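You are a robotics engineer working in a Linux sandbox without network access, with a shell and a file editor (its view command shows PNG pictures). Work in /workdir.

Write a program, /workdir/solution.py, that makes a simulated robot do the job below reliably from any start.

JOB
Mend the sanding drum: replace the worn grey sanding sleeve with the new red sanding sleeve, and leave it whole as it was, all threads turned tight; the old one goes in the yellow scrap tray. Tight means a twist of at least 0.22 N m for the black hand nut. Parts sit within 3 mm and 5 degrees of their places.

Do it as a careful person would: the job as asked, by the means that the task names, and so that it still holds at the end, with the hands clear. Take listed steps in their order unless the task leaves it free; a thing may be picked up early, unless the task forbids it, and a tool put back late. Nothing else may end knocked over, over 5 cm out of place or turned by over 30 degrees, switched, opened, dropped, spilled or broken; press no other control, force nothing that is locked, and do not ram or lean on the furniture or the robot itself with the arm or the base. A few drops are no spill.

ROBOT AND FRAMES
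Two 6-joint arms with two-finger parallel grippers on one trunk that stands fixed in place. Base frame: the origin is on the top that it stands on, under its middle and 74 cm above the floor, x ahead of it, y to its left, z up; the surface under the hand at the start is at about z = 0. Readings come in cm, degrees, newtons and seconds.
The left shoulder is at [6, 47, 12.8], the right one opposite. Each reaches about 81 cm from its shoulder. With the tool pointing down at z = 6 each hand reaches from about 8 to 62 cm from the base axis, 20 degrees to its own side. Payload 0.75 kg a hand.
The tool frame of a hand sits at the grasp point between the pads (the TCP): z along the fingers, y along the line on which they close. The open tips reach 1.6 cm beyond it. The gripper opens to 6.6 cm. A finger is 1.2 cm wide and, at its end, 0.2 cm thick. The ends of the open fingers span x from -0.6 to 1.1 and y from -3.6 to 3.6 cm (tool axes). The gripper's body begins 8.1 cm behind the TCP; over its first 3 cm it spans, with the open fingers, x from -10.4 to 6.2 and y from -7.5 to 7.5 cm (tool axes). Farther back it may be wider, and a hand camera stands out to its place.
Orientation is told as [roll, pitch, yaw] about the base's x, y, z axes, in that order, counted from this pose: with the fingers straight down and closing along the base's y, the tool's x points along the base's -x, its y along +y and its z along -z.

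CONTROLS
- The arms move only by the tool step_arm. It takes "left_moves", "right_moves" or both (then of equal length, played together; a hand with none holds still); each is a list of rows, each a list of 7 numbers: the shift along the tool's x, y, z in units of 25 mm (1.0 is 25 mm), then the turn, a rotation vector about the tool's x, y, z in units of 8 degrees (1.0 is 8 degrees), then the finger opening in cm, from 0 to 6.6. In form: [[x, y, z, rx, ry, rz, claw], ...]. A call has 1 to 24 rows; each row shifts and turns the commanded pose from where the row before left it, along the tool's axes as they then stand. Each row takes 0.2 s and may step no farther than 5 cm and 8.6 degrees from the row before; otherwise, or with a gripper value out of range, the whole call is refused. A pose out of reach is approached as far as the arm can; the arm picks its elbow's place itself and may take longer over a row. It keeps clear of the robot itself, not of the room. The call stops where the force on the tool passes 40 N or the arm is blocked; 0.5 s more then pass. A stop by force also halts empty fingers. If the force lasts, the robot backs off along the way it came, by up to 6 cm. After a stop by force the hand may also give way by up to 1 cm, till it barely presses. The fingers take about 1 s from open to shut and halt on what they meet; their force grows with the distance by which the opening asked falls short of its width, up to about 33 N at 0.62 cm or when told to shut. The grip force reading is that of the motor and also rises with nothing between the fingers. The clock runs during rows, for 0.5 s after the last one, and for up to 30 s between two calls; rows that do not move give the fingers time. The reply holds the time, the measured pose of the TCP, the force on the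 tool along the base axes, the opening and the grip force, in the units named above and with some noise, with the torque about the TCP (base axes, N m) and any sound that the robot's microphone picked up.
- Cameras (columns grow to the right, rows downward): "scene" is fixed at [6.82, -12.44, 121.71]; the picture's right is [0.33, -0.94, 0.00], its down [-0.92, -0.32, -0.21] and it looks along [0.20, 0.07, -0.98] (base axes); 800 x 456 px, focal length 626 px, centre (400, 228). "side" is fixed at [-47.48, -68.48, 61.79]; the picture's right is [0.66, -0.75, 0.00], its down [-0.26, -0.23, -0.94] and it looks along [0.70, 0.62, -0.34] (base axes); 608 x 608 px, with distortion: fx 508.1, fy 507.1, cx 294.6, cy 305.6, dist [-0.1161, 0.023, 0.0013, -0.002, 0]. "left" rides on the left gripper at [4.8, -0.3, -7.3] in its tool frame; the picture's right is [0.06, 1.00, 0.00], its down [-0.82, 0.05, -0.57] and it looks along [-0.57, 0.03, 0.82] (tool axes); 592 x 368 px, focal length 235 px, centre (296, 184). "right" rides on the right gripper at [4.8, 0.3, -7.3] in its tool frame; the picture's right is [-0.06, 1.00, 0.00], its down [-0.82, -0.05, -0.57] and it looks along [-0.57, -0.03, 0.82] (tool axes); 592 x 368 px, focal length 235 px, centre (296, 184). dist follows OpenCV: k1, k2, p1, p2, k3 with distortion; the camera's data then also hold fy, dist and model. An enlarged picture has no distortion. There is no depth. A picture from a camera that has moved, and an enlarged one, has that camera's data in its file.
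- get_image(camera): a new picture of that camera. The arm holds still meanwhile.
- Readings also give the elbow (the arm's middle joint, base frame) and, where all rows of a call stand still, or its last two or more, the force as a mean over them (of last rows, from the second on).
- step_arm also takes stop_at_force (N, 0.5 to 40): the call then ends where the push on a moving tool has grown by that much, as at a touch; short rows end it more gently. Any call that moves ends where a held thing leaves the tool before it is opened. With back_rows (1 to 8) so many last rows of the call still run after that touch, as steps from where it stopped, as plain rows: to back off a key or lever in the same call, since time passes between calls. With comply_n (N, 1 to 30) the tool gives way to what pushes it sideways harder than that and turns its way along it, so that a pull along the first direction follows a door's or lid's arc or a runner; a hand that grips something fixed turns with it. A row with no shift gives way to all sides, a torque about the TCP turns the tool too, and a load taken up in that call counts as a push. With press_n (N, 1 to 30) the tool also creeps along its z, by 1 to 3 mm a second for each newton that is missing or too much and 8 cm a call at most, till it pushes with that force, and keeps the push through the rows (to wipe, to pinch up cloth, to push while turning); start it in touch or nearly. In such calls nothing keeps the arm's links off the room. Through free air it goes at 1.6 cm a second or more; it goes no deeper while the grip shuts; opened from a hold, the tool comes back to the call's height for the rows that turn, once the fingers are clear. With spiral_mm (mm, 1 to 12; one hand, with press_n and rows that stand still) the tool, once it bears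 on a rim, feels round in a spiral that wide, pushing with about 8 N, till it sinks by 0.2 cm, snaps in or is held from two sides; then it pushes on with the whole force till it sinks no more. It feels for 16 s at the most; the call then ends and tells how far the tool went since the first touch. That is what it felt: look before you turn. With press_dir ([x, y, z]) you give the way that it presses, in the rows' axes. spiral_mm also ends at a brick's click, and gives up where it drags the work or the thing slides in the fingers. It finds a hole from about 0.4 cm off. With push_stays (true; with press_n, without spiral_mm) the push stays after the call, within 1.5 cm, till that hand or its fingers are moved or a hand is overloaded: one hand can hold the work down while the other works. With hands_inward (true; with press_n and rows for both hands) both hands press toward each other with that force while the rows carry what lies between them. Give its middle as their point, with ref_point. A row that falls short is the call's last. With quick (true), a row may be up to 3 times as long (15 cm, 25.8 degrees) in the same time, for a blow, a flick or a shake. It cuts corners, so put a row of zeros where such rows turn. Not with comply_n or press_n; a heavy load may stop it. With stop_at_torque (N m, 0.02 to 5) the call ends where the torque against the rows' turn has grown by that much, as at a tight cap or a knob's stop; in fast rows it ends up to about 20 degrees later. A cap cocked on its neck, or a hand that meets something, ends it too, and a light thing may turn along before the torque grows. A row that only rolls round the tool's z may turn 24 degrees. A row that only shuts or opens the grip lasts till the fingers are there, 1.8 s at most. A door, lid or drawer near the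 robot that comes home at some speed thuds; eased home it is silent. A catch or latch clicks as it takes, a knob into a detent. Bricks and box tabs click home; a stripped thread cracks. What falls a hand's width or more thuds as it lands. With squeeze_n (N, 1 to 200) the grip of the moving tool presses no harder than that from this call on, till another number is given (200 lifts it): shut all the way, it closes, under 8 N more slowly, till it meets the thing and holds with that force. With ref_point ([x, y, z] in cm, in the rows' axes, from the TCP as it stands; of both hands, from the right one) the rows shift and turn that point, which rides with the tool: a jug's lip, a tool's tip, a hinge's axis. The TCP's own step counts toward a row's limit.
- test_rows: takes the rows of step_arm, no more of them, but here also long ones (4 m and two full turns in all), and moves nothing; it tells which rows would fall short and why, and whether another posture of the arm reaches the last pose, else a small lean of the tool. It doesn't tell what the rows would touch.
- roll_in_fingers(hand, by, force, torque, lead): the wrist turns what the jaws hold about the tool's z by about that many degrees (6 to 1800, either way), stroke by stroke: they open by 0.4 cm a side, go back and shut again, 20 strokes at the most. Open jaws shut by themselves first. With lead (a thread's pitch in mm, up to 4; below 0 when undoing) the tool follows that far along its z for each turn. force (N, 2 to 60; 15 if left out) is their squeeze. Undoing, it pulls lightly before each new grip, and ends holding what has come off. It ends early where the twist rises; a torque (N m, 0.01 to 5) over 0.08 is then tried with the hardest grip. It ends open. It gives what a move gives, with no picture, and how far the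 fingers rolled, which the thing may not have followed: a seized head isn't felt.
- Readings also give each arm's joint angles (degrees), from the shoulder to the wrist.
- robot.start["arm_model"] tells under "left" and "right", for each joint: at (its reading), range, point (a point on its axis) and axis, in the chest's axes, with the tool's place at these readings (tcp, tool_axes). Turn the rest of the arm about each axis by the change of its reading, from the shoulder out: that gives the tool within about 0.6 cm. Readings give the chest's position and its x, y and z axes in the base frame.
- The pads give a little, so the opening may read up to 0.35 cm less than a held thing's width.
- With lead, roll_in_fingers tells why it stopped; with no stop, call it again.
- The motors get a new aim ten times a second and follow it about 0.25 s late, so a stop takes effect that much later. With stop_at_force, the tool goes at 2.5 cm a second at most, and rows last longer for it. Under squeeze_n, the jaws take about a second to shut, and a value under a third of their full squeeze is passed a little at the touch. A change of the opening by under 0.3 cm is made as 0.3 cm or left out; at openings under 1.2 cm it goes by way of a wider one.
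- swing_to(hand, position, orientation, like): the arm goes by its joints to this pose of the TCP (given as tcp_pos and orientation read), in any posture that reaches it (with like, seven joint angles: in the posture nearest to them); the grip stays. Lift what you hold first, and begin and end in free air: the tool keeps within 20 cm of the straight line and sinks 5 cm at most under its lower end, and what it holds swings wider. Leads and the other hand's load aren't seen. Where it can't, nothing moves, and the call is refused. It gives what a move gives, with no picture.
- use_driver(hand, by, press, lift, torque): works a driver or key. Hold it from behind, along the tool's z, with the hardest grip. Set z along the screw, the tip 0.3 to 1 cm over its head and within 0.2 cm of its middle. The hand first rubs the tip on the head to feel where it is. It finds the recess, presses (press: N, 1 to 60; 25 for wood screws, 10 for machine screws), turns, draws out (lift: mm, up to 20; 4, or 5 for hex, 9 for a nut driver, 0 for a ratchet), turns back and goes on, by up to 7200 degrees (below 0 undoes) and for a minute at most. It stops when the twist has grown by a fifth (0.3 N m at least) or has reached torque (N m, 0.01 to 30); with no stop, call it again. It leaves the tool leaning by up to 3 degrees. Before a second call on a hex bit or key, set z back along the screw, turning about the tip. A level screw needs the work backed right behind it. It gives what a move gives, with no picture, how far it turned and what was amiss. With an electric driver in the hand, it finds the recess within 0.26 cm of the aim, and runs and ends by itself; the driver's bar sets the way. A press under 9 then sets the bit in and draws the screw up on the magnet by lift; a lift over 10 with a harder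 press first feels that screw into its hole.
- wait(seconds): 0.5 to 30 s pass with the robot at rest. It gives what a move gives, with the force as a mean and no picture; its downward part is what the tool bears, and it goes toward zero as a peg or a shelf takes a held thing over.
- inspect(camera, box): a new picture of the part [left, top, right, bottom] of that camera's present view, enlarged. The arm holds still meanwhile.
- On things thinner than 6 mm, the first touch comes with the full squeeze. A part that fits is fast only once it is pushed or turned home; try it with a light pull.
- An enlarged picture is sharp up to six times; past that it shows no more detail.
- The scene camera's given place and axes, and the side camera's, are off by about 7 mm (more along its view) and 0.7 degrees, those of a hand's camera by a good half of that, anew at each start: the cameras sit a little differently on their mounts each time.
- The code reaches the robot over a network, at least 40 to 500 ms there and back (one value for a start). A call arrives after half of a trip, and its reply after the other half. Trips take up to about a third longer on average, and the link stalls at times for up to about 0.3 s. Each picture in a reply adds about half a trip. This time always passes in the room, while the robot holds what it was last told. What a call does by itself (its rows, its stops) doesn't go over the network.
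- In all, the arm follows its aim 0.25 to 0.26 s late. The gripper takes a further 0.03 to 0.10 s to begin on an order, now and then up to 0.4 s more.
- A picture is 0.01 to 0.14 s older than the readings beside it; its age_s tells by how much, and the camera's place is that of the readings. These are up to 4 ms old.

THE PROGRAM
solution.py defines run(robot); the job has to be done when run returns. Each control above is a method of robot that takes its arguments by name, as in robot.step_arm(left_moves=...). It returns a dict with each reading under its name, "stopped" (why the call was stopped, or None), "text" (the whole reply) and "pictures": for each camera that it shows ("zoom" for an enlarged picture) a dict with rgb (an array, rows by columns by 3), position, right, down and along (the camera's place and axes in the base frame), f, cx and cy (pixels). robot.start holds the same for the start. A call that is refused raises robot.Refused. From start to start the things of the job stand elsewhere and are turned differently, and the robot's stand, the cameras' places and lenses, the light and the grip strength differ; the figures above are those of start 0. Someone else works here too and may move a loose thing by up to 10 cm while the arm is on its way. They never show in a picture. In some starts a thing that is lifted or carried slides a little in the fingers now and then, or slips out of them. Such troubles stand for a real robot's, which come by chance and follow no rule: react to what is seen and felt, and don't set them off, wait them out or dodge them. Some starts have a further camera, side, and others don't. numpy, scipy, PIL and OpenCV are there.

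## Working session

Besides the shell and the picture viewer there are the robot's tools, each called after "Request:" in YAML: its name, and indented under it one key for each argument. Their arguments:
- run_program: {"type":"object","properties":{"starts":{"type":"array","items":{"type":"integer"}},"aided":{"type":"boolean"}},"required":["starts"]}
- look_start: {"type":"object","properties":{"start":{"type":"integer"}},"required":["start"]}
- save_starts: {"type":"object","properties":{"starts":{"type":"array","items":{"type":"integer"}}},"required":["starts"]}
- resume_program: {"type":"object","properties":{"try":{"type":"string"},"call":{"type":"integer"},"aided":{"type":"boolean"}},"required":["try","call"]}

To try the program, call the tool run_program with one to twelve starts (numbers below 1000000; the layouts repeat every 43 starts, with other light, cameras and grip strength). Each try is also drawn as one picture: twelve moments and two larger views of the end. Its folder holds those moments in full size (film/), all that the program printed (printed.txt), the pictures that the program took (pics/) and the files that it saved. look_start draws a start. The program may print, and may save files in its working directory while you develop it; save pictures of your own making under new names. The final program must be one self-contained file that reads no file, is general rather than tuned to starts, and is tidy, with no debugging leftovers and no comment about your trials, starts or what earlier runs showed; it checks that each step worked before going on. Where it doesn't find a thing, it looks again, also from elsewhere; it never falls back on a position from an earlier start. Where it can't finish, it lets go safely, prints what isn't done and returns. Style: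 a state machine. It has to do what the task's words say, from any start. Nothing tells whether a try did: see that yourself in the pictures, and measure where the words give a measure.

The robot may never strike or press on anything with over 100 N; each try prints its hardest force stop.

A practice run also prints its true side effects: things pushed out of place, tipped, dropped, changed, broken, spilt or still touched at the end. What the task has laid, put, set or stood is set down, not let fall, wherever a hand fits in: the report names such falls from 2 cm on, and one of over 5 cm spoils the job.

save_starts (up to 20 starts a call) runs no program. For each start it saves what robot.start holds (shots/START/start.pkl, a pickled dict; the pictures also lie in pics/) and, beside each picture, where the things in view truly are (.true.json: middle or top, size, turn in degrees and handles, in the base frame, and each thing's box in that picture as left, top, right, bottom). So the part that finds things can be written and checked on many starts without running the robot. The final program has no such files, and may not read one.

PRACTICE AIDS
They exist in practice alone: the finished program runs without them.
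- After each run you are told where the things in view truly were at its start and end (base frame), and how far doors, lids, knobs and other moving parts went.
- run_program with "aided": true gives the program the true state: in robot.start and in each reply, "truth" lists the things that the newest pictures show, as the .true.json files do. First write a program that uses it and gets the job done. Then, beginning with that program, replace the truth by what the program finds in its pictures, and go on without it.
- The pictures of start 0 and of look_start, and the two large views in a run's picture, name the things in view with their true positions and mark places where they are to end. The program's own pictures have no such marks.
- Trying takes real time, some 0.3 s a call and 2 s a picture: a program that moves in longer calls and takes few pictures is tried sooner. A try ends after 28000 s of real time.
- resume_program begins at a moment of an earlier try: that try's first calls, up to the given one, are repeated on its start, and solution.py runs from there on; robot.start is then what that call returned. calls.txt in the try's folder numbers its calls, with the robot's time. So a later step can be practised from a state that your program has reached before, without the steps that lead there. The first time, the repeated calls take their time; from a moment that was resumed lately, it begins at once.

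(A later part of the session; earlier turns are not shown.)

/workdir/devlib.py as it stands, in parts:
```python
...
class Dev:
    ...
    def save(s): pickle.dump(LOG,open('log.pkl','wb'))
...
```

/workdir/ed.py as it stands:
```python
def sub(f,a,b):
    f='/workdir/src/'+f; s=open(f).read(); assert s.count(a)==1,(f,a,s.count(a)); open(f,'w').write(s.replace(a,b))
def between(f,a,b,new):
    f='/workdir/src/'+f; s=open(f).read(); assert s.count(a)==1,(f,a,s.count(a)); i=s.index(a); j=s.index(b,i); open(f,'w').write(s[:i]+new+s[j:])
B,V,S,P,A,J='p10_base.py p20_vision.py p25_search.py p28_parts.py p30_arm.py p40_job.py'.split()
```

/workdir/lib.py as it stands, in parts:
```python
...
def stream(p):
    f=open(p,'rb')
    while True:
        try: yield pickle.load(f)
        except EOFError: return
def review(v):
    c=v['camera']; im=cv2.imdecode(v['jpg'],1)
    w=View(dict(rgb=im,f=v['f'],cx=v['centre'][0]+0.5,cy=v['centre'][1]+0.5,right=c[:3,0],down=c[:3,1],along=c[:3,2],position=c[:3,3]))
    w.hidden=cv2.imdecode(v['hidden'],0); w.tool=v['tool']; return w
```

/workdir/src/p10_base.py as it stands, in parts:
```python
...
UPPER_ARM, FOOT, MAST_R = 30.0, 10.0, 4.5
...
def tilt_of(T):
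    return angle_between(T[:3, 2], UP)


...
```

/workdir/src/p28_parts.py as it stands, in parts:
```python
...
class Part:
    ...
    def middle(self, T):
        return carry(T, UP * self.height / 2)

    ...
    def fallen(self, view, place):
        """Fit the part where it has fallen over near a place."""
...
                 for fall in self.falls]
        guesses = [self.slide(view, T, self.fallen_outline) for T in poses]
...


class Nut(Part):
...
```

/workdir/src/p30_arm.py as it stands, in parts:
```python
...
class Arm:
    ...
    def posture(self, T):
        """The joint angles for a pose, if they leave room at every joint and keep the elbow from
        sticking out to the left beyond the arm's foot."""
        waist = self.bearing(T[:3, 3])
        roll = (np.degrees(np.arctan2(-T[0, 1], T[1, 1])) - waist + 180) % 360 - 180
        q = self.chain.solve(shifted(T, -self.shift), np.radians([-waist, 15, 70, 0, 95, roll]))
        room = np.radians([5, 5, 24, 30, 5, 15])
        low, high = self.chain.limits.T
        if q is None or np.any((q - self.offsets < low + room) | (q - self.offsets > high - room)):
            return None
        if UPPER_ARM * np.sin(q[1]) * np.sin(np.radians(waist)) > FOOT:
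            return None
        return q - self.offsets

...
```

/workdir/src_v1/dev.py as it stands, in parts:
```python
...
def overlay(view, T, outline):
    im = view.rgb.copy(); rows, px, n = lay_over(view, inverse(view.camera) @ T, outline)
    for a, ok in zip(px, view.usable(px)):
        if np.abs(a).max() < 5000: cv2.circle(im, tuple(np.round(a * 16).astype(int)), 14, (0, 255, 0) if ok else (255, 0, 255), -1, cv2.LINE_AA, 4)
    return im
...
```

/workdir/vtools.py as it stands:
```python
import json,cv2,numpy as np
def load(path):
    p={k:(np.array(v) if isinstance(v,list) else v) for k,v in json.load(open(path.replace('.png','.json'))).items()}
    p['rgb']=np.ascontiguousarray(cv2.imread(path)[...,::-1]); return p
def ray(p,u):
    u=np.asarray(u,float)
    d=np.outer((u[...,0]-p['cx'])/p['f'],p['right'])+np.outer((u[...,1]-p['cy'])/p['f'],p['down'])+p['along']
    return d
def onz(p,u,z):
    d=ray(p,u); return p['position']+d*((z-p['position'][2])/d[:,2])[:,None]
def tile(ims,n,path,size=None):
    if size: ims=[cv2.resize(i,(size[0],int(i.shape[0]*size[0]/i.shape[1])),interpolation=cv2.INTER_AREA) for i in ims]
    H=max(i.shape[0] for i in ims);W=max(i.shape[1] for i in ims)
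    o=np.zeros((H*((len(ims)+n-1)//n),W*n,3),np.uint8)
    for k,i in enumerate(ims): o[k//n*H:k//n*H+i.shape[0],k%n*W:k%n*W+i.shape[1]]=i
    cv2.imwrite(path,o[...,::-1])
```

```bash
cd /workdir && cat src/p20_vision.py src/p25_search.py src/p28_parts.py
```

```text
# ---------------------------------------------------------------- pictures

class View:
    """A picture, with its colours scaled so that the bench top is (1, 1, 1)."""

    def __init__(self, picture):
        self.rgb = np.ascontiguousarray(picture["rgb"])
        self.f = picture["f"]
        self.centre = np.array([picture["cx"], picture["cy"]]) - 0.5
        axes = np.c_[picture["right"], picture["down"], picture["along"]]
        self.camera = pose(picture["position"], Rotation.from_matrix(axes).as_matrix())
        image = self.rgb.astype(np.float32)
        some = cv2.blur(image, (5, 5))[::4, ::4].reshape(-1, 3) + 1
        light = some.mean(1)
        spread = some.max(1) / some.min(1)
        plain = (spread < max(1.4, np.percentile(spread, 20))) & (light >= np.percentile(light, 40))
        self.image = image / np.median(some[plain] if plain.any() else some, 0).astype(np.float32)
        self.hidden = np.zeros(image.shape[:2], np.uint8)

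    def pixels(self, points):
        """Where points given in the camera's frame show."""
        return points[..., :2] / np.maximum(points[..., 2:], 0.5) * self.f + self.centre

    def project(self, points):
        return self.pixels(carry(inverse(self.camera), points))

    def on_level(self, pixels, z):
        """Where the rays through these pixels meet the height z."""
        flat = (np.atleast_2d(pixels) - self.centre) / self.f
        rays = np.c_[flat, np.ones(len(flat))] @ self.camera[:3, :3].T
        eye = self.camera[:3, 3]
        return eye + rays * ((z - eye[2]) / np.minimum(rays[:, 2:], -0.05))

    def hide(self, points, margin=0.0):
        """Mark what lies behind a convex thing as not to be used."""
        hull = cv2.convexHull(np.round(self.project(points)).astype(np.int32))
        cv2.fillConvexPoly(self.hidden, hull, 1)
        if margin:
            cv2.polylines(self.hidden, [hull], True, 1, max(1, int(2 * margin * self.f)))

    def usable(self, pixels):
        height, width = self.hidden.shape
        x, y = np.round(pixels[..., 0]).astype(int), np.round(pixels[..., 1]).astype(int)
        inside = (x > 2) & (y > 2) & (x < width - 3) & (y < height - 3)
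        return inside & (self.hidden[np.clip(y, 0, height - 1), np.clip(x, 0, width - 1)] == 0)

    def sample(self, pixels, blur=0.0):
        p = np.asarray(pixels, np.float32)
        image = cv2.GaussianBlur(self.image, (0, 0), blur) if blur else self.image
        return cv2.remap(image, p[..., 0], p[..., 1], cv2.INTER_LINEAR, borderMode=cv2.BORDER_REPLICATE)


# An outline is an array of rows [point, next point, contrast]. Its edges run anticlockwise round
# what they enclose, and the contrast is the colour inside less that outside (zero: any).
ANY, DARK, LIGHT = (0, 0, 0), (-0.5, -0.5, -0.5), (0.5, 0.5, 0.5)
WARM, COOL, RED = (1, 0, -1), (-1, 0, 1), (0.7, -1.1, 0)


def edge_rows(points, following, contrast):
    return np.stack([points, following, np.broadcast_to(contrast, points.shape)], 1).astype(float)


def rim(radius, z, contrast, count=48, middle=(0, 0), lobe=0.0, phase=0.0):
    def at(t):
        r = radius * (1 + lobe * np.cos(5 * (t - phase)))
        return np.c_[middle[0] + r * np.cos(t), middle[1] + r * np.sin(t), np.full(count, z)]
    angles = np.arange(count) * 2 * np.pi / count
    return edge_rows(at(angles), at(angles + 0.01), contrast)


def segment(a, b, contrast, count=10):
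    a, b = np.array(a, float), np.array(b, float)
    points = a + (b - a) * np.linspace(0.1, 0.9, count)[:, None]
    return edge_rows(points, points + (b - a) * 0.01, contrast)


def flanks(eye, radius, low, high, contrast, count=12):
    """The two straight sides of an upright cylinder as seen from eye."""
    bearing = np.arctan2(eye[1], eye[0])
    half = np.arccos(min(1.0, radius / max(np.hypot(eye[0], eye[1]), 1e-6)))
    if half < 0.4:
        return np.zeros((0, 3, 3))
    a, b = [radius * np.array([np.cos(t), np.sin(t)]) for t in (bearing + half, bearing - half)]
    return np.r_[segment([*a, low], [*a, high], contrast, count),
                 segment([*b, high], [*b, low], contrast, count)]


def discs(radius, low, high, lobe=0.0, phase=0.0):
    """A solid on the z axis as rows of [z, radius, lobe, phase]."""
    levels = np.linspace(low, high, int((high - low) / 0.3) + 2)
    return np.array([[z, radius, lobe, phase] for z in levels])


def in_sight(eye, rows, solid, grow=0.1, skyline=False):
    """The rows that the solid does not hide; with skyline, nor stands behind."""
    z, radius, lobe, phase = solid.T
    points = rows[:, 0]
    drop = points[:, 2:] - eye[2]
    along = (z - eye[2]) / np.where(np.abs(drop) < 1e-6, 1e-6, drop)
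    x, y = [eye[i] + along * (points[:, i:i + 1] - eye[i]) for i in (0, 1)]
    hit = np.hypot(x, y) < (radius + grow) * (1 + lobe * np.cos(5 * (np.arctan2(y, x) - phase)))
    hit &= (along > 0) & ((along < 0.9999) | (skyline & (along > 1.0001)))
    return rows[~hit.any(1)]


def can(radius, low, high):
    """Points on the two rims of a cylinder."""
    return np.r_[rim(radius, low, ANY), rim(radius, high, ANY)][:, 0]


def nut_head(z=0.0, phase=0.0):
    return np.concatenate([rim(k * NUT_R, z + h, DARK, 60, lobe=NUT_LOBE, phase=phase)
                           for h, k in ((HUB_H, 1), (HUB_H + 1, 1), (NUT_H, NUT_CROWN))])


def nut_solid(z=0.0, phase=0.0):
    head = discs(NUT_R, z + HUB_H, z + HUB_H + 1, NUT_LOBE, phase)
    return np.r_[discs(HUB_R, z, z + HUB_H - 0.2), head, [[z + NUT_H, NUT_CROWN * NUT_R, NUT_LOBE, phase]]]


def nut_outline(eye, z=0.0, phase=0.0):
    return in_sight(eye, nut_head(z, phase), nut_solid(z, phase), -0.005, True)


def fallen_nut_outline(eye):
    """The nut's skyline from any side: that of its hub and that of its head, less their overlap."""
    ahead = unit(UP * NUT_H / 2 - eye)
    across = unit(np.cross(ahead, [0.1, 0.2, 1.0]))

    def flat(points):
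        rays = (points - eye) @ np.c_[across, np.cross(ahead, across), ahead]
        return (1000 * rays[:, :2] / rays[:, 2:]).astype(np.float32)
    head = np.r_[nut_head(), rim(NUT_CROWN * NUT_R, HUB_H - 0.2, DARK, 60, lobe=NUT_LOBE)][:, 0]
    hulls = [piece[cv2.convexHull(flat(piece), clockwise=True, returnPoints=False)[:, 0]]
             for piece in (can(HUB_R, 0.0, HUB_H), head)]
    rows = []
    for hull, other in zip(hulls, hulls[::-1]):
        steps = np.roll(hull, -1, 0) - hull
        along = np.r_[0, np.cumsum(np.linalg.norm(steps, axis=1))]
        at = np.arange(0, along[-1], 0.2)
        index = np.searchsorted(along, at, "right") - 1
        points = hull[index] + unit(steps[index]) * (at - along[index])[:, None]
        free = [cv2.pointPolygonTest(flat(other), p.tolist(), False) < 0 for p in flat(points)]
        rows.append(edge_rows(points, points + 0.01 * unit(steps[index]), DARK)[free])
    return np.concatenate(rows)


def facing(eye, ring):
    return np.sum(ring[:, 0, :2] * (eye[:2] - ring[:, 0, :2]), 1) > 0


def sleeve_outline(eye):
    rows = [flanks(eye, SLEEVE_R, 0.0, SLEEVE_H, ANY)]
    for z, end_seen in ((0.0, eye[2] < 0), (SLEEVE_H, eye[2] > SLEEVE_H)):
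        ring = rim(SLEEVE_R, z, ANY)
        rows.append(ring[facing(eye, ring) | end_seen])
    if eye[2] > SLEEVE_H:
        rows.append(rim(SLEEVE_BORE, SLEEVE_H, DARK, 36))
    return np.concatenate(rows)


def flange_outline(eye):
    lower = rim(FLANGE_R, CHAMFER, ANY)
    return np.r_[rim(FLANGE_R - CHAMFER, FLANGE_H, ANY), rim(FLANGE_BORE, FLANGE_H, ANY, 16),
                 lower[facing(eye, lower)]]


def base_outline(eye):
    """The screws and the far edges of the wooden base, and the rim of the drum's lower plate."""
    signs = [(1, -1), (1, 1), (-1, 1), (-1, -1)]
    rows = [rim(SCREW_R, BASE_TOP, COOL, 12, np.multiply(s, SCREW_AT)) for s in signs]
    corners = [np.r_[np.multiply(s, BASE_HALF), BASE_TOP - 0.1] for s in signs]
    for a, b in zip(corners, corners[1:] + corners[:1]):
        if np.cross(b - a, eye - a)[2] > 0:
            rows.append(segment(a, b, WARM, 12))
    rows = in_sight(eye, np.concatenate(rows), discs(FLANGE_R, 4.0, SLEEVE_SEAT), 0.15)
    return np.r_[rows, rim(FLANGE_R + 0.01, SLEEVE_SEAT, ANY)]


def drum_outline(eye, phase=0.0):
    """The whole drum, with its nut turned to this phase."""
    rows = in_sight(eye, base_outline(eye), discs(SLEEVE_R, SLEEVE_SEAT, FLANGE_SEAT), 0.05)
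    low, high = FLANGE_SEAT + 0.05, NUT_SEAT - 0.05
    flange, rims = discs(FLANGE_R, low, high), np.r_[rim(FLANGE_R, low, ANY), rim(FLANGE_R, high, ANY)]
    rows = np.r_[in_sight(eye, rows, flange), in_sight(eye, rims, flange, -0.005, True)]
    return np.r_[in_sight(eye, rows, nut_solid(NUT_SEAT, phase)), nut_outline(eye, NUT_SEAT, phase)]


def finger_outline(width):
    """The edges of the finger tips that the hand's camera sees, in the tool's frame."""
    rows = []
    for side in (-1, 1):
        for ends in ([(1.33, 1.15, -0.6), (0.89, 0.17, TIP)], [(0.89, -0.01, TIP), (-0.1, -0.01, TIP)],
                     [(-0.1, -0.01, TIP), (-1.19, 0.29, -1.4)]):
            a, b = (np.add(ends, [0, width / 2, 0]) * [1, side, 1])[::side]
            rows.append(segment(a, b, DARK))
    return np.concatenate(rows)


def finger_corners(width, side):
    corners = np.array([(0.9, 0, TIP), (-0.1, 0, TIP), (0.9, 0.2, TIP), (2.2, 3.2, -5.0),
                        (2.2, 0.6, -5.0), (-2.7, 0.7, -5.5), (-2.7, 3.5, -5.5)])
    return (corners + [0, width / 2, 0]) * [1, side, 1]


def lay_over(view, seen, outline):
    """The outline's usable rows, with pixels and outward normals; seen is its pose in the camera."""
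    rows = outline(inverse(seen)[:3, 3])
    ends = view.pixels(carry(seen, rows[:, :2]))
    along = unit(ends[:, 1] - ends[:, 0] + 1e-12)
    return rows, ends[:, 0], np.c_[-along[:, 1], along[:, 0]]


def edge_strength(change, contrast):
    """How well colour changes (rows, places, 3) agree with each row's contrast."""
    return np.where(contrast.any(1)[:, None], np.einsum("nsk,nk->ns", change, contrast),
                    0.6 * np.linalg.norm(change, axis=2))


def find_edges(view, pixels, normals, contrast, reach):
    """For each pixel the best edge within reach along its normal, and whether there is one."""
    steps = np.arange(-reach - 3, reach + 4.0)
    lines = pixels[:, None] + steps[:, None] * normals[:, None]
    across = np.c_[-normals[:, 1], normals[:, 0]][:, None]
    colours = sum(view.sample(lines + k * across) for k in (-1.5, 0, 1.5)) / 3
    strength = edge_strength(-gaussian_filter1d(colours, 1.0, axis=1, order=1), contrast)
    best = np.argmax((strength * np.exp(-0.6 * (steps / reach) ** 2))[:, 3:-3], 1) + 3
    a, b, c = [strength[np.arange(len(pixels)), best + k] for k in (-1, 0, 1)]
    offset = steps[best] + np.clip(0.5 * (a - c) / np.minimum(a - 2 * b + c, -1e-6), -1, 1)
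    edges = pixels + offset[:, None] * normals
    return edges, (b > 0.012) & (b >= a) & (b >= c) & view.usable(edges)


def slide_to_match(view, T, outline, reach):
    """Move a pose across the picture, by up to reach pixels, to where its outline fits best."""
    seen = inverse(view.camera) @ T
    rows, pixels, normals = lay_over(view, seen, outline)
    scale = 0.25 if reach > 40 else 0.5
    small = cv2.resize(view.image, None, fx=scale, fy=scale, interpolation=cv2.INTER_AREA)
    small = cv2.GaussianBlur(small, (0, 0), 1.0)
    shown = 1 - cv2.resize(view.hidden, small.shape[1::-1], interpolation=cv2.INTER_NEAREST)
    n = int(reach * scale)
    slopes = [np.pad(cv2.Sobel(small, -1, *d) / 8 * shown[..., None], ((2 * n,) * 2,) * 2 + ((0, 0),))
              for d in ((1, 0), (0, 1))]
    score = np.zeros((2 * n + 1) ** 2)
    for (x, y), normal, row in zip(np.round(pixels * scale).astype(int) + n, normals, rows):
        patches = [s[y:y + 2 * n + 1, x:x + 2 * n + 1] for s in slopes]
        if min(x, y) >= 0 and patches[0].size == 3 * score.size:
            change = -(patches[0] * normal[0] + patches[1] * normal[1]).reshape(1, -1, 3)
            score += np.clip(edge_strength(change, row[2:])[0], -0.05, 0.05)
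    move = (np.array(np.unravel_index(np.argmax(score), (2 * n + 1,) * 2))[::-1] - n) / scale
    a, b = [unit(np.r_[(pixels.mean(0) + d - view.centre) / view.f, 1]) for d in (0, move)]
    return view.camera @ pose(rotation=turn(np.cross(a, b))) @ seen


def fit_outline(view, T, outline, slack, reaches=(12, 9, 6, 4, 3, 3)):
    """Refine a pose on the picture's edges; slack is how far it may be off (cm, cm, cm, deg, ...).

    Returns the pose and the share of the outline that lies on edges.
    """
    stiffness = np.diag((np.asarray(slack, float) * np.r_[1, 1, 1, [np.pi / 180] * 3]) ** -2)
    first = seen = inverse(view.camera) @ T
    share = 0.0
    for reach in reaches:
        rows, pixels, normals = lay_over(view, seen, outline)
        usable = view.usable(pixels)
        if usable.sum() < 12:
            return T, 0.0
        rows, pixels, normals = rows[usable], pixels[usable], normals[usable]
        edges, found = find_edges(view, pixels, normals, rows[:, 2], reach)
        points, edges, normals = rows[found, 0], edges[found], normals[found]
        for _ in range(3):
            inside = carry(seen, points)
            miss = np.sum((view.pixels(inside) - edges) * normals, 1)
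            slope = np.c_[normals, -np.sum(normals * inside[:, :2], 1) / inside[:, 2]]
            slope = (slope * view.f / inside[:, 2:]) @ seen[:3, :3]
            J = np.c_[slope, np.cross(points, slope)]
            weight = 1 / (1 + (5 * miss / reach) ** 2) / (0.7 * reach) ** 2
            pull = J.T @ (weight * miss) + stiffness @ twist_of(inverse(first) @ seen)
            seen = seen @ twist(-np.linalg.solve(J.T @ (J * weight[:, None]) + stiffness, pull))
        share = np.sum(np.abs(miss) < 1.3) / len(rows)
    return view.camera @ seen, share


# ---------------------------------------------------------------- finding things on the bench

CELL = 0.2
GRID = np.stack(np.meshgrid(np.arange(0, 62, CELL), np.arange(-22, 56, CELL), indexing="ij"), -1)

# Colours as log(red / green), log(green / blue) and log(brightness), with their spreads.
COLOURS = {"wood": ((0.30, 0.33, -0.5), (0.11, 0.15, 0.5)),
           "yellow": ((0.25, 1.00, -0.6), (0.16, 0.58, 1.4)),
           "red": ((1.00, 0.30, -1.2), (0.45, 0.45, 1.0)),
           "card": ((0.40, 0.45, -1.1), (0.30, 0.35, 0.9)),
           "grey": ((0.09, 0.10, -0.85), (0.13, 0.17, 0.55)),
           "metal": ((0.00, 0.00, 0.0), (0.13, 0.16, 1.1)),
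           "black": ((0.00, -0.03, -1.9), (0.30, 0.35, 1.05)),
           "bench": ((0.00, 0.00, -0.1), (0.10, 0.12, 0.45))}


def likeness(colours, name):
    """From 0 to 1, how much scaled colours look like the named one."""
    logs = np.log(np.maximum(colours, 0) + 0.02)
    traits = np.stack([logs[..., 0] - logs[..., 1], np.minimum(logs[..., 1] - logs[..., 2], 1.2),
                       np.log(np.maximum(colours.mean(-1), 0) + 0.02)], -1)
    middle, spread = COLOURS[name]
    return (1 / (1 + np.sum(((traits - middle) / spread) ** 2, -1) ** 3)).astype(np.float32)


def from_above(view, z):
    """The picture's colours on the grid laid at the height z, and which cells it shows."""
    inside = carry(inverse(view.camera), np.dstack([GRID, np.full(GRID.shape[:2], z)]))
    pixels = np.clip(view.pixels(inside), -10, 5000)
    blur = 0.35 * CELL * view.f / max(view.camera[2, 3] - z, 5)
    return view.sample(pixels, blur), (view.usable(pixels) & (inside[..., 2] > 1)).astype(np.float32)


def ring_mean(layer, shown, inner, outer, corners=None):
    """Round every cell, the layer's mean in a ring; a square one if its yaw is given as corners.
    What is not shown counts for little, as zero."""
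    n = int(1.5 * outer / CELL)
    x, y = np.mgrid[-n:n + 1, -n:n + 1] * CELL
    if corners is None:
        size = np.hypot(x, y)
    else:
        c, s = np.cos(corners), np.sin(corners)
        size = np.maximum(np.abs(c * x + s * y), np.abs(c * y - s * x))
    kernel = ((size >= inner) & (size < outer)).astype(np.float32)
    total, weight = [cv2.filter2D(a, -1, kernel / kernel.sum(), borderType=cv2.BORDER_CONSTANT)
                     for a in (layer * shown, shown)]
    return total / (0.25 + 0.75 * weight)


def blob_score(view, z, names, radius, clear):
    """High where a patch of these colours ends within the radius clear."""
    colours, shown = from_above(view, z)
    layer = np.max([likeness(colours, name) for name in names], 0)
    return ring_mean(layer, shown, 0, radius) - ring_mean(layer, shown, clear, clear + 1.2)


def drum_score(view):
    colours, shown = from_above(view, BASE_TOP)
    wood = likeness(colours, "wood")
    base = ring_mean(wood, shown, 3.0, 4.4, 0) - ring_mean(wood, shown, 5.4, 6.6, 0)
    return np.sqrt(np.maximum(base, 0) * np.maximum(blob_score(view, 16, ["black"], 1.5, 3), 0))


def tray_score(view):
    """The share of the tray's square that shows yellow, less what speaks against it."""
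    colours, shown = from_above(view, TRAY_RIM - 0.5)
    yellow = likeness(colours, "yellow") * shown
    other = np.maximum(0, shown - yellow - likeness(colours, "black"))
    everywhere = np.ones_like(shown)
    return np.max([ring_mean(yellow - other, everywhere, 0, TRAY_HALF, yaw)
                   - ring_mean(yellow, everywhere, TRAY_HALF + 0.3, TRAY_HALF + 2, yaw)
                   for yaw in np.radians(np.arange(0, 90, 10))], 0)


def tray_filled(view, tray):
    """Whether something as big as a sleeve covers the floor of the tray."""
    colours, shown = from_above(view, TRAY_RIM - 0.5)
    floor = (np.linalg.norm(GRID - tray[:2], axis=-1) < TRAY_HALF - 1) * shown
    return np.sum(floor * (likeness(colours, "yellow") < 0.3)) * CELL ** 2 > 12


def flange_score(view):
    """High where faint edges run all round a colourless disc of the flange's size."""
    colours, shown = from_above(view, FLANGE_H)
    logs = cv2.GaussianBlur(np.log(colours + 0.05), (0, 0), 0.8)
    dx, dy = cv2.Sobel(logs, -1, 0, 1) / 8, cv2.Sobel(logs, -1, 1, 0) / 8
    size = np.sum(dx * dx + dy * dy, -1) + 0.012 ** 2
    shown = cv2.erode(shown, np.ones((5, 5)))
    n = int(FLANGE_R / CELL) + 3
    x, y = np.mgrid[-n:n + 1, -n:n + 1] * CELL
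    ring = np.exp(-((np.hypot(x, y) - FLANGE_R) / 0.15) ** 2)
    twice = 2 * np.arctan2(y, x)
    score = sum(cv2.filter2D(np.sum(part, -1) / size * shown, -1, ring * wave(twice) / ring.sum())
                for part, wave in ((dx * dx - dy * dy, np.cos), (2 * dx * dy, np.sin)))
    return score * ring_mean(likeness(colours, "metal"), shown, 0.8, 2.0)


def room_on_bench(view):
    """For every cell, how far it is from anything that isn't bare bench."""
    colours, shown = from_above(view, 0.0)
    bare = ((likeness(colours, "bench") > 0.3) * shown).astype(np.uint8)
    bare = np.pad(cv2.medianBlur(bare, 7)[1:-1, 1:-1], 1)
    return cv2.distanceTransform(bare, cv2.DIST_L2, 5) * CELL


def peaks(score, least, count=4):
    """The places of the highest scores over least, best first, as (score, place)."""
    score, found = score.copy(), []
    while len(found) < count and score.max() > least:
        best = np.unravel_index(np.argmax(score), score.shape)
        found.append((score[best], np.r_[GRID[best], 0]))
        score[np.linalg.norm(GRID - GRID[best], axis=-1) < 4] = -np.inf
    return found


# ---------------------------------------------------------------- the loose parts

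class Part:
    """A part of the drum: what it looks like, how it is gripped, and where it is known to be.

    pinches are heights on the part for the finger tips, best first; waist is the height of its
    thickest place; falls are the (spin, tilt, yaw) in which it may lie after a fall.
    """
    falls, reversible = (), False

    def __init__(self):
        self.near = None   # where to look for it first
        self.place = None  # its pose, while that is known and it isn't held
        self.held = None   # its pose in the tool's frame while it is

    def middle(self, T):
        return carry(T, UP * self.height / 2)

    def resting(self, place, rotation):
        """The pose with this rotation that rests on the bench with its middle over a place."""
        T = pose(place - rotation @ UP * self.height / 2, rotation)
        return shifted(T, -UP * carry(T, self.points)[:, 2].min())

    def colour_share(self, view, T):
        """How much of what should show of the part has its colour."""
        pixels = view.project(carry(T, self.spots(carry(inverse(T), view.camera[:3, 3]))))
        colours = view.sample(pixels[None], 1.5)[0][view.usable(pixels)]
        if not len(colours):
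            return 0.0
        return np.mean(np.max([likeness(colours, name) for name in self.colours], 0))

    def spots(self, eye):
        return np.concatenate([rim(k * self.radius, self.height, ANY, 12)[:, 0] for k in (0.4, 0.6)])

    def fit(self, view, guesses, slack, outlines=None):
        """The best fit from these first guesses, as (quality, pose)."""
        fits = [fit_outline(view, T, outline, slack, (16, 12, 9, 6, 4, 3, 3))
                for T in guesses for outline in outlines or self.outlines]
        T, share = max(fits, key=lambda fit: fit[1])
        return share * min(1.0, 2 * self.colour_share(view, T)), T

    def slide(self, view, T, outline):
        """The pose moved along the bench, by up to about 1.5 cm, to where the outline fits best."""
        middle = self.middle(T)
        reach = min(150, 1.5 * view.f / np.linalg.norm(middle - view.camera[:3, 3]))
        seen = view.project(self.middle(slide_to_match(view, T, outline, reach)))
        return shifted(T, view.on_level(seen, middle[2])[0] - middle)

    def standing(self, view, T):
        """Fit the part where it stands upright near the pose T."""
        guesses = [T] + [self.slide(view, T, outline) for outline in self.outlines[::3]]
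        return self.fit(view, guesses, [0.5, 0.5, 0.2, 0.7, 0.7, 10])

    def fallen(self, view, place):
        """Fit the part where it has fallen over near a place."""
        poses = [self.resting(place, Rotation.from_euler("zyz", fall, degrees=True).as_matrix())
                 for fall in self.falls]
        guesses = [self.slide(view, T, self.fallen_outline) for T in poses]
        return self.fit(view, guesses, [0.3, 0.3, 0.3, 5, 5, 12], [self.fallen_outline])


class Nut(Part):
    name, colours = "nut", ["black"]
    radius, height, seat, waist = 2.0, NUT_H, NUT_SEAT, 2.4
    pinches, squeeze = (1.4,), 25
    points = np.r_[can(HUB_R, 0.0, HUB_H), can(2.0, HUB_H, NUT_H)]
    outlines = [partial(nut_outline, phase=phase) for phase in NUT_PHASES]
    fallen_outline = staticmethod(fallen_nut_outline)
    falls = [*product((0, 24, 48), [90], range(0, 360, 20)), *product(range(0, 72, 12), [180], [0])]

    def score(self, view):
        return blob_score(view, 2.2, self.colours, 1.6, 3)


class Flange(Part):
    name, colours = "flange", ["metal"]
    radius, height, seat = FLANGE_R, FLANGE_H, FLANGE_SEAT
    pinches, squeeze = (0.25,), 20
    points = can(FLANGE_R, 0.0, FLANGE_H)
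    outlines = [flange_outline]

    def score(self, view):
        return flange_score(view)


class Sleeve(Part):
    radius, height, seat, waist = SLEEVE_R, SLEEVE_H, SLEEVE_SEAT, SLEEVE_H / 2
    pinches, squeeze = (4.0, 5.0, 5.8), 16
    points = can(SLEEVE_R, 0.0, SLEEVE_H)
    outlines = [sleeve_outline]
    fallen_outline = staticmethod(sleeve_outline)
    falls, reversible = [*product([0], [90], range(0, 180, 15))], True

    def spots(self, eye):
        angles = np.arctan2(eye[1], eye[0]) + np.linspace(-0.6, 0.6, 7)
        return [[self.radius * np.cos(t), self.radius * np.sin(t), z]
                for z in np.linspace(0.2, 0.8, 5) * self.height for t in angles]


class WornSleeve(Sleeve):
    name, colours = "worn sleeve", ["grey", "card"]

    def score(self, view):
        return blob_score(view, 3.0, ["grey", "black"], 2.3, 5)


class NewSleeve(Sleeve):
    name, colours = "new sleeve", ["red"]

    def score(self, view):
        return blob_score(view, 3.5, ["red", "card"], 2.3, 5) / 2 + blob_score(view, 3, ["red"], 2.8, 5)
```

```bash
cd /workdir && cat src/dev.py src/dev_drop.py src/dev_find.py lib.py stats.py; ls runs | tail -8; grep -n -E "TROUBLE|LOST|DROP|plan|state" runs/017_start24/trace.txt | cut -c1-170 | head -60
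```

```text
# ---- dev only
import pickle, sys, traceback, os, time
NAMES = {'nut': 'nut', 'flange': 'flange', 'worn sleeve': 'grey', 'new sleeve': 'red'}
class Spy:
    def __init__(s, robot):
        s.r = robot; s.start = robot.start; s.Refused = robot.Refused; s.n = 0; s.f = open('trace.txt', 'w'); s.truth = {}; s.k = 0
        s.note_truth(robot.start)
    def note_truth(s, r):
        for t in r.get('truth') or []:
            if 'centre' in t: s.truth[t['name']] = dict(t, n=s.n)
    def __getattr__(s, name):
        def call(**k):
            r = getattr(s.r, name)(**k); s.n += 1; s.note_truth(r)
            o = {a: b for a, b in k.items() if not a.endswith('moves')}
            if 'left_tcp_pos' in r:
                extra = [l for l in r['text'].split('\n') if not l.startswith(('left_', 'right_', 'chest', 't:', 'left joints allow'))]
                s.say(f"{s.n} {name} n{len(k.get('left_moves', []))} {o or ''} t{r['t']} {r['left_tcp_pos']} {r['left_orientation']} F{r['left_ft_force']} Mz{r['left_moment'][2]} w{r['left_grip_width']} g{r['left_gripper_force']} {extra or ''}")
            else: s.say(f"{s.n} {name} {o}")
            return r
        return call
    def say(s, *a): print(*a, file=s.f, flush=True)
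    def where(s, name):
        for k, t in s.truth.items():
            if name in k: return t
        return {'centre': None, 'tilt': None, 'n': -1}
np.set_printoptions(precision=2, suppress=True, linewidth=200)
def overlay(view, T, outline):
    im = view.rgb.copy(); rows, px, n = lay_over(view, inverse(view.camera) @ T, outline)
    for a, ok in zip(px, view.usable(px)):
        if np.abs(a).max() < 5000: cv2.circle(im, tuple(np.round(a * 16).astype(int)), 14, (0, 255, 0) if ok else (255, 0, 255), -1, cv2.LINE_AA, 4)
    return im
SPY = None
def spy_on(robot):
    global SPY
    SPY = Spy(robot); return SPY
def trace(*a):
    if SPY: SPY.say('#', *a)
def keep(tag, view, **more):
    if SPY: pickle.dump(dict(tag=tag, n=SPY.n, jpg=cv2.imencode('.png', view.rgb)[1], f=view.f, centre=view.centre, camera=view.camera, tool=getattr(view, 'tool', None), hidden=cv2.imencode('.png', view.hidden)[1], truth=SPY.truth, **more), open('views.pkl', 'ab'))
def compare(tag, part, T, view):
    if not SPY: return
    t = SPY.where(NAMES[part.name]); keep(tag, view, part=part.name, T=T)
    trace(tag, part.name, part.middle(T), angle_between(T[:3, 2], UP).round(0), '| true', t['centre'], t['tilt'], '' if t['n'] == SPY.n else 'old')
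_look = Arm.look
def look(self, at=None, *a, **k):
    v = _look(self, at, *a, **k)
    if at is None: keep('wide', v)
    return v
Arm.look = look

# deliberate drops, to practise the recovery
import zlib
DROPS = []
_measure = Job.measure
def measure(self, part):
    if not hasattr(self, 'plan_'):
        rng = np.random.default_rng(zlib.crc32(self.arm.first['scene'].rgb.tobytes()[:30000]))
        self.plan_ = {'nut': [rng.choice([60, 100, 170]), rng.uniform(0, 360)], 'new sleeve': [90, rng.uniform(0, 360)], 'worn sleeve': [90, rng.uniform(0, 360)]}
    arm = self.arm
    if part.name in self.plan_:
        tilt, yaw = self.plan_.pop(part.name)
        spot = self.free_spot()
        arm.travel(pose(spot + UP * 12, hand_down(arm.bearing(spot) + (yaw % 180 - 90), 0)), self.level())
        R = turn(arm.goal[:3, 1] * np.radians(35 if yaw > 180 else -35)) @ arm.goal[:3, :3]
        if arm.posture(pose(spot + UP * 8, R)) is not None: arm.move(pose(spot + UP * (7 if part.name != 'nut' else tilt / 12), R))
        arm.grip(OPEN); arm.grip(0)
        trace('DROP', part.name, tilt, yaw)
    return _measure(self, part)
Job.measure = measure

_hold = Job.hold
def hold(self, part):
    if part.held is None and part.place is not None and part.place[2, 3] < 4:
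        part.place = None
    return _hold(self, part)
Job.hold = hold
import glob,json,pickle
src=''.join(open(f).read() for f in sorted(glob.glob('/workdir/src/p[0-9]*.py'))+['/workdir/src/dev.py'])
exec(compile(src,'all','exec'))
from vtools import load,tile
def shot(s):
    d=pickle.load(open(f'/workdir/shots/{s}/start.pkl','rb')); th={}
    for f in glob.glob(f'/workdir/shots/{s}/pics/*.true.json'):
        for t in json.load(open(f))['things']:
            if 'centre' in t: th[t['name']]=t
    return d,th
def named(th,n):
    for k,t in th.items():
        if n in k: return t
def stream(p):
    f=open(p,'rb')
    while True:
        try: yield pickle.load(f)
        except EOFError: return
def review(v):
    c=v['camera']; im=cv2.imdecode(v['jpg'],1)
    w=View(dict(rgb=im,f=v['f'],cx=v['centre'][0]+0.5,cy=v['centre'][1]+0.5,right=c[:3,0],down=c[:3,1],along=c[:3,2],position=c[:3,3]))
    w.hidden=cv2.imdecode(v['hidden'],0); w.tool=v['tool']; return w
import sys,re,glob,collections,numpy as np
Q=collections.defaultdict(list)
for d in sorted(glob.glob(f'runs/{sys.argv[1]}_start*'),key=lambda d:int(d.split('start')[1])):
    ev=[]; errs=[]
    for l in open(d+'/trace.txt'):
        m=re.match(r'# (held|sight|on drum) (\S+) (.*?)(nut|flange|worn sleeve|new sleeve) \[(.*?)\] (\S+) \| true (\[.*?\]|None) (\S+)( old)?',l)
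        if m:
            k,q,ex,part,est,tilt,true,tt,old=m.groups(); k=k.split()[0]; q=float(q)
            e=np.array(est.split(),float)-np.array(eval(true)) if true!='None' and not old else np.zeros(3)
            Q[k,part].append((q,d.split('start')[1],e,float(tilt)-float(tt) if tt!='None' and not old else 0))
            if k=='held':
                v=np.array(re.findall(r'-?\d+\.\d*',ex),float)
                if abs(v[2])>.25 or abs(v[4])>4: ev.append(f'slide {part} {v[2]} {v[4]:.0f}deg')
        elif re.match('# (TROUBLE|LOST)',l): ev.append(l[2:].strip()[:110])
        elif re.match(r'\d+ step_arm.*["\']\]$',l.strip()) and 'torque grew' not in l: ev.append('!'+l.split(' ')[0]+' '+l[l.rindex(' [')+2:][:150].strip())
    print(d.split('start')[1],'; '.join(ev))
for k,v in sorted(Q.items()):
    q=np.array([a[0] for a in v]); g=[a for a in v if a[0]>.42]; e=np.abs([a[2] for a in g]); i=int(np.argmax(e.max(1)))
    print(k,len(v),'q low',[(a[0],a[1]) for a in sorted(v,key=lambda a:a[0])[:5]],'med',np.median(q).round(2),'maxerr',e.max(0).round(2),g[i][1],'tilt',max(abs(a[3]) for a in g))
015_start23
016_start24
016_start25
016_start26
017_start24
017_start25
017_start26
017_start27
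1:# state find_drum
36:# state unscrew_nut
100:# DROP nut 170 160.9126672151365
101:# TROUBLE unscrew_nut the nut has left the fingers
103:# LOST nut [22.09 19.5  13.76]
106:# state unscrew_nut
110:# state park_nut
121:# plan nut -4.8 6.4 [ 68.  20. 124.  47.  68.  36.]
140:# plan nut 0.2 2.8 [  39.   -1.  152.   97.   36. -141.]
173:# plan nut -4.5 3.3 [ 71.  33.  95. -15.  95. -17.]
190:# plan nut 0.2 2.8 [  41.   -1.  151.   93.   32. -135.]
213:# plan nut 0.0 2.7 [ 62.   6. 123.  -0.  51.  -1.]
246:# plan nut 0.0 2.8 [ 61.   6. 125.  -1.  50.  -0.]
272:# state park_flange
277:# plan flange 0.0 9.9 [42. 11. 93. -0. 77. -1.]
318:# plan flange 0.0 4.1 [61. 31. 87. -0. 63. -1.]
344:# state scrap_old_sleeve
349:# plan worn sleeve 0.0 7.7 [42. 13. 97. -0. 70. -1.]
411:# DROP worn sleeve 90 59.08209929261062
412:# TROUBLE scrap_old_sleeve the worn sleeve has left the fingers
414:# LOST worn sleeve [16.23  7.46  6.08]
417:# state scrap_old_sleeve
432:# plan worn sleeve -4.5 4.4 [ 82.  42.  77. -17. 103. -23.]
448:# plan worn sleeve 0.0 3.2 [ 75.   3. 140.  -1.  -9.   0.]
453:# TROUBLE scrap_old_sleeve the arm stopped: out of reach
456:# state scrap_old_sleeve
460:# plan worn sleeve 0.4 7.7 [ -16.   -2.  146.   58.   57. -136.]
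500:# state fit_new_sleeve
509:# plan new sleeve 0.6 2.5 [49. 42. 60. -0. 67. -1.]
541:# DROP new sleeve 90 333.099991984547
542:# TROUBLE fit_new_sleeve the new sleeve has left the fingers
544:# LOST new sleeve [14.89  9.13  6.66]
547:# state fit_new_sleeve
556:# plan new sleeve -4.5 3.6 [ 95.  20. 119. -61.  53. -56.]
573:# plan new sleeve 0.0 3.1 [ 75.   3. 140.  -2.  -8.   0.]
598:# TROUBLE fit_new_sleeve the arm stopped: out of reach
602:# TROUBLE fit_new_sleeve the arm stopped: out of reach
606:# TROUBLE fit_new_sleeve the arm stopped: out of reach
610:# TROUBLE fit_new_sleeve the arm stopped: out of reach
614:# TROUBLE fit_new_sleeve the arm stopped: out of reach
```

```bash
cd /workdir && sed -n '448,456p;590,604p' runs/017_start24/trace.txt | cut -c1-520; grep -n -E "TROUBLE|plan" runs/017_start26/trace.txt | cut -c1-150; python3 - <<'E'
import pickle
d=pickle.load(open('/workdir/shots/0/start.pkl','rb'))
print(d['arm_model']['left'])
E
```

```text
# plan worn sleeve 0.0 3.2 [ 75.   3. 140.  -1.  -9.   0.]
304 step_arm n11  t553.4 [16.8, 10.03, 23.46] [-0.4, 1.6, -107.2] F[3.3, -12.5, 4.5] Mz0.0 w4.39 g15.4 
305 step_arm n9  t555.8 [16.3, 8.8, 23.97] [0.4, 0.3, -75.7] F[-1.8, 10.8, -6.3] Mz0.0 w4.39 g15.8 
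306 step_arm n10  t558.5 [16.22, 8.77, 9.83] [1.7, -45.3, -76.7] F[0.1, -1.7, 5.5] Mz0.03 w4.39 g15.6 
307 step_arm n7  t559.6 [16.27, 8.81, 8.56] [1.5, -45.3, -76.6] F[-0.3, -1.4, 4.2] Mz0.07 w4.39 g15.1 ["left hand out of reach, approached as far as the arm can: row 2 (row 2: the arm can't take that pose from this posture; short by 0.3 cm and 0.0 degrees)"]
# TROUBLE scrap_old_sleeve the arm stopped: out of reach
308 step_arm n5  t561.3 [16.26, 8.86, 8.46] [1.5, -45.2, -76.7] F[-0.2, -1.7, 3.0] Mz0.07 w4.39 g15.7 
309 step_arm n17  t565.4 [16.13, 9.07, 23.18] [0.4, 0.6, -75.7] F[-2.5, 9.4, -6.4] Mz-0.01 w4.39 g15.7 
# state scrap_old_sleeve
# put 0.6040082293123463
399 step_arm n3 {'squeeze_n': 200} t728.7 [16.39, 8.54, 4.61] [1.4, -45.6, -76.9] F[1.1, 0.7, 1.4] Mz-0.01 w6.59 g0.1 
400 step_arm n13  t732.0 [15.94, 9.47, 12.69] [1.2, -40.9, -77.0] F[0.2, 1.1, -6.7] Mz-0.01 w6.59 g0.2 
401 step_arm n9  t734.5 [16.11, 9.34, 20.48] [0.3, 2.3, -76.0] F[-2.8, 10.3, -5.5] Mz0.0 w6.59 g0.1 
402 step_arm n24  t739.9 [12.19, -9.48, 35.44] [-8.8, -71.6, -92.6] F[1.7, -5.3, -0.7] Mz-0.24 w6.59 g0.0 
403 step_arm n24  t745.4 [28.67, -3.83, 41.58] [17.8, -82.1, -66.7] F[2.5, -5.2, -1.1] Mz-0.22 w6.59 g0.1 
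404 step_arm n24  t750.9 [19.97, 11.19, 27.45] [10.4, -11.9, -64.7] F[2.1, -7.4, 1.4] Mz-0.05 w6.59 g0.1 
405 step_arm n7  t752.3 [16.85, 13.21, 27.25] [5.2, -3.4, -70.0] F[1.5, -7.8, 1.9] Mz-0.05 w6.59 g0.0 ['left hand out of reach, approached as far as the arm can: row 4 (row 4: joint 4, 6 at its end (1 is at the shoulder); short by 1.1 cm and 5.0 degrees)']
# TROUBLE fit_new_sleeve the arm stopped: out of reach
406 step_arm n5  t754.0 [16.83, 13.25, 27.24] [5.2, -3.3, -70.0] F[1.9, -6.0, 2.0] Mz0.02 w6.59 g0.1 
407 step_arm n3 {'squeeze_n': 200} t755.3 [16.78, 13.29, 27.24] [5.2, -3.3, -70.0] F[2.3, -7.2, 1.2] Mz0.02 w6.59 g0.1 
408 step_arm n3  t756.1 [16.49, 13.57, 27.46] [4.7, -2.4, -70.0] F[-0.9, 4.0, -6.7] Mz-0.01 w6.59 g0.0 ['left hand out of reach, approached as far as the arm can: row 1 (row 1: joint 4, 6 at its end (1 is at the shoulder); short by 0.1 cm and 5.0 degrees)']
# TROUBLE fit_new_sleeve the arm stopped: out of reach
409 step_arm n5  t757.8 [16.49, 13.55, 27.51] [4.7, -2.4, -70.0] F[-1.7, 3.6, -5.0] Mz-0.01 w6.59 g0.0 
410 step_arm n3 {'squeeze_n': 200} t759.1 [16.49, 13.53, 27.52] [4.7, -2.4, -70.0] F[-1.6, 3.4, -4.0] Mz-0.05 w6.59 g0.0 
98:# TROUBLE unscrew_nut the nut has left the fingers
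147:# plan nut 0.0 2.5 [ 63.  -2. 135.   0.  46. 115.]
166:# plan nut 0.2 3.5 [ 82.  55.  57. -17. 111. -24.]
199:# plan nut -4.5 3.6 [ 82.  54.  54. -17. 113. -25.]
215:# plan nut 0.0 2.1 [ 75.  10. 134.   2.  -9.  -3.]
240:# TROUBLE park_nut the arm stopped: out of reach
244:# TROUBLE park_nut the arm stopped: out of reach
248:# TROUBLE park_nut the arm stopped: out of reach
263:# plan nut 0.0 4.2 [74. 23. 98.  0. 59. -2.]
286:# plan nut 0.0 4.3 [74. 23. 97.  0. 60. -2.]
317:# plan flange 0.0 8.9 [53. 12. 92.  0. 76. -2.]
352:# plan flange 0.0 2.9 [ 69.   3. 131.   0.  46.  -2.]
383:# plan worn sleeve 0.0 5.1 [53. 14. 97.  0. 70. -2.]
441:# TROUBLE scrap_old_sleeve the worn sleeve has left the fingers
474:# plan worn sleeve -4.5 0.2 [ 20.  20. 117. -48.  67. 132.]
490:# plan worn sleeve 0.2 1.6 [-16.   2. 143.  89.  31.  53.]
525:# plan worn sleeve 0.0 3.1 [  1.   9. 113.   0.  58.  -2.]
550:# plan worn sleeve 0.0 4.9 [ 35.  -1. 126.   0.  55.  -2.]
589:# plan new sleeve 0.0 4.2 [61. 38. 66.  0. 76. -2.]
621:# TROUBLE fit_new_sleeve the new sleeve has left the fingers
635:# plan new sleeve -4.4 1.0 [ 16.   8. 137. -83.  33. 123.]
654:# plan new sleeve 0.2 1.6 [-16.   2. 143.  88.  30.  54.]
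685:# plan new sleeve 0.0 3.1 [  1.   9. 113.   0.  58.  -2.]
787:# plan flange 0.0 3.2 [ 69.   3. 131.   0.  46.  -2.]
863:# plan nut 0.0 4.3 [75. 23. 98.  0. 59. -2.]
{'at': [35.98, -12.7, 0.0, 86.51, 0.05, 106.71, 35.84], 'range': [[-175.0, 175.0], [-104.0, 70.0], [0.0, 0.0], [2.0, 178.0], [-175.0, 175.0], [-105.0, 126.0], [-175.0, 175.0]], 'point': [[6.0, 47.0, -4.8], [6.0, 47.0, 0.0], [6.0, 47.0, 0.0], [5.37, 47.46, 30.58], [20.91, 36.18, 36.15], [28.68, 30.53, 38.94], [28.6, 30.58, 28.47]], 'axis': [[0.0, 0.0, -1.0], [0.5875, 0.8092, 0.0], [0.0, 0.0, 0.0], [0.5875, 0.8092, 0.0], [-0.7771, 0.5643, -0.2787], [0.5877, 0.8091, -0.0008], [0.008, -0.0048, 1.0]], 'slides': [False, False, False, False, False, False, False], 'tcp': [28.53, 30.63, 18.97], 'tool_axes': [[-1.0, 0.002, 0.0072], [0.002, 1.0, 0.0048], [-0.0072, 0.0048, -1.0]]}
```

```bash
cd /workdir && grep -n -E "^# (TROUBLE|LOST|DROP|plan|sight|on drum)" runs/017_start27/trace.txt | cut -c1-170 | head -24; python3 - <<'E'
from lib import *
vs=[v for v in stream('runs/017_start27/views.pkl')]
print([(v['tag'],v['n']) for v in vs][:30])
E
```

```text
40:# on drum 0.94 nut [40.9  14.51 14.86] 0.0 | true [40.8, 14.7, 15.0] 0 
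104:# DROP nut 100 133.1749574299374
105:# TROUBLE unscrew_nut the nut has left the fingers
107:# LOST nut [11.7  18.37  7.37]
114:# on drum 0.18 nut [40.92 14.5  16.93] 0.0 | true [16.1, 23.2, 1.7] 65 
118:# on drum 0.15 nut [40.91 14.5  16.76] 0.0 | true [16.1, 23.2, 1.7] 65 
122:# sight 0.38 nut [16.02 23.25  1.88] 89.0 | true [16.1, 23.2, 1.7] 65 
124:# sight 0.56 nut [44.2  13.9   2.06] 89.0 | true [16.1, 23.2, 1.7] 65 
128:# sight 0.41 nut [16.13 23.22  1.61] 179.0 | true [16.1, 23.2, 1.7] 65 
130:# sight 0.19 nut [43.12 14.49  1.98] 90.0 | true [16.1, 23.2, 1.7] 65 
134:# sight 0.39 nut [16.02 23.54  1.66] 0.0 | true [16.1, 23.2, 1.7] 65 
136:# sight 0.31 nut [57.36  4.72  1.69] 0.0 | true [16.1, 23.2, 1.7] 65 
138:# sight 0.48 nut [40.92 14.57  1.62] 0.0 | true [16.1, 23.2, 1.7] 65 
140:# sight 0.27 nut [3.25 4.43 2.01] 90.0 | true [16.1, 23.2, 1.7] 65 
144:# sight 0.27 nut [18.34  9.67  1.64] 177.0 | true [16.1, 23.2, 1.7] 65 
146:# sight 0.56 nut [54.47  8.51  2.07] 90.0 | true [16.1, 23.2, 1.7] 65 
149:# sight 0.06 nut [55.45  8.04  1.67] 179.0 | true [16.1, 23.2, 1.7] 65 
154:# sight 0.37 nut [15.89 23.2   1.63] 180.0 | true [16.1, 23.2, 1.7] 65 
156:# sight 0.43 nut [54.68  5.34  1.83] 92.0 | true [16.1, 23.2, 1.7] 65 
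158:# sight 0.35 nut [40.6  14.52  1.68] 0.0 | true [16.1, 23.2, 1.7] 65 
160:# sight 0.58 nut [  9.77 -21.33   1.95] 91.0 | true [16.1, 23.2, 1.7] 65 
164:# sight 0.05 nut [18.32  7.99  1.97] 90.0 | true [16.1, 23.2, 1.7] 65 
166:# sight 0.32 nut [5.02 1.62 1.96] 90.0 | true [16.1, 23.2, 1.7] 65 
168:# sight 0.13 nut [41.24 16.62  1.96] 91.0 | true [16.1, 23.2, 1.7] 65 
[('on drum 0.94', 28), ('on drum 0.18', 90), ('on drum 0.15', 92), ('wide', 94), ('sight 0.38', 95), ('sight 0.56', 96), ('wide', 98), ('sight 0.41', 99), ('sight 0.19', 100), ('wide', 102), ('sight 0.39', 103), ('sight 0.31', 104), ('sight 0.48', 105), ('sight 0.27', 106), ('wide', 108), ('sight 0.27', 109), ('sight 0.56', 110), ('sight 0.06', 112), ('wide', 115), ('sight 0.37', 116), ('sight 0.43', 117), ('sight 0.35', 118), ('sight 0.58', 119), ('wide', 121), ('sight 0.05', 122), ('sight 0.32', 123), ('sight 0.13', 124), ('sight 0.30', 125), ('wide', 127), ('sight 0.47', 128)]
```

```bash
cd /workdir && python3 - <<'E'
from ed import *
sub(P,"falls = [*product((0, 24, 48), [90], range(0, 360, 20)), *product(range(0, 72, 12), [180], [0])]",
      "falls = [*product((0, 24, 48), (65, 90), range(0, 360, 20)), *product(range(0, 72, 12), [180], [0])]")
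sub(A,'''        """The joint angles for a pose, if they leave room at every joint and keep the elbow from
        sticking out to the left beyond the arm's foot."""''','''        """The joint angles for a pose, if they leave room at every joint, keep the wrist bent and
        keep the elbow from sticking out to the left beyond the arm's foot."""''')
sub(A,'''        if UPPER_ARM * np.sin(q[1]) * np.sin(np.radians(waist)) > FOOT:''','''        if q[4] < np.radians(22) or UPPER_ARM * np.sin(q[1]) * np.sin(np.radians(waist)) > FOOT:''')
E
python3 - <<'E'
from lib import *
import time
vs=[v for v in stream('runs/017_start27/views.pkl') if v['n'] in (95,99,103,116)]
ims=[]
nut=Nut()
for v in vs:
    w=review(v); t=time.time(); q,T=nut.fallen(w,nut.middle(v['T'])*[1,1,0]+[0,0,1.7])
    print(v['tag'],round(q,2),nut.middle(T),round(tilt_of(T)),np.degrees(np.arctan2(T[1,2],T[0,2])).round(),round(time.time()-t,1))
    ims.append(overlay(w,T,fallen_nut_outline))
from PIL import Image
Image.fromarray(np.vstack([np.hstack(ims[:2]),np.hstack(ims[2:])])).save('viz/a.png')
E
```

```text
sight 0.38 0.8 [16.11 22.96  1.56] 64 105.0 4.6
sight 0.41 0.82 [16.09 22.96  1.56] 64 105.0 4.4
sight 0.39 0.69 [16.13 22.93  1.54] 65 104.0 4.4
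sight 0.37 0.76 [16.12 22.86  1.53] 64 104.0 4.5
```

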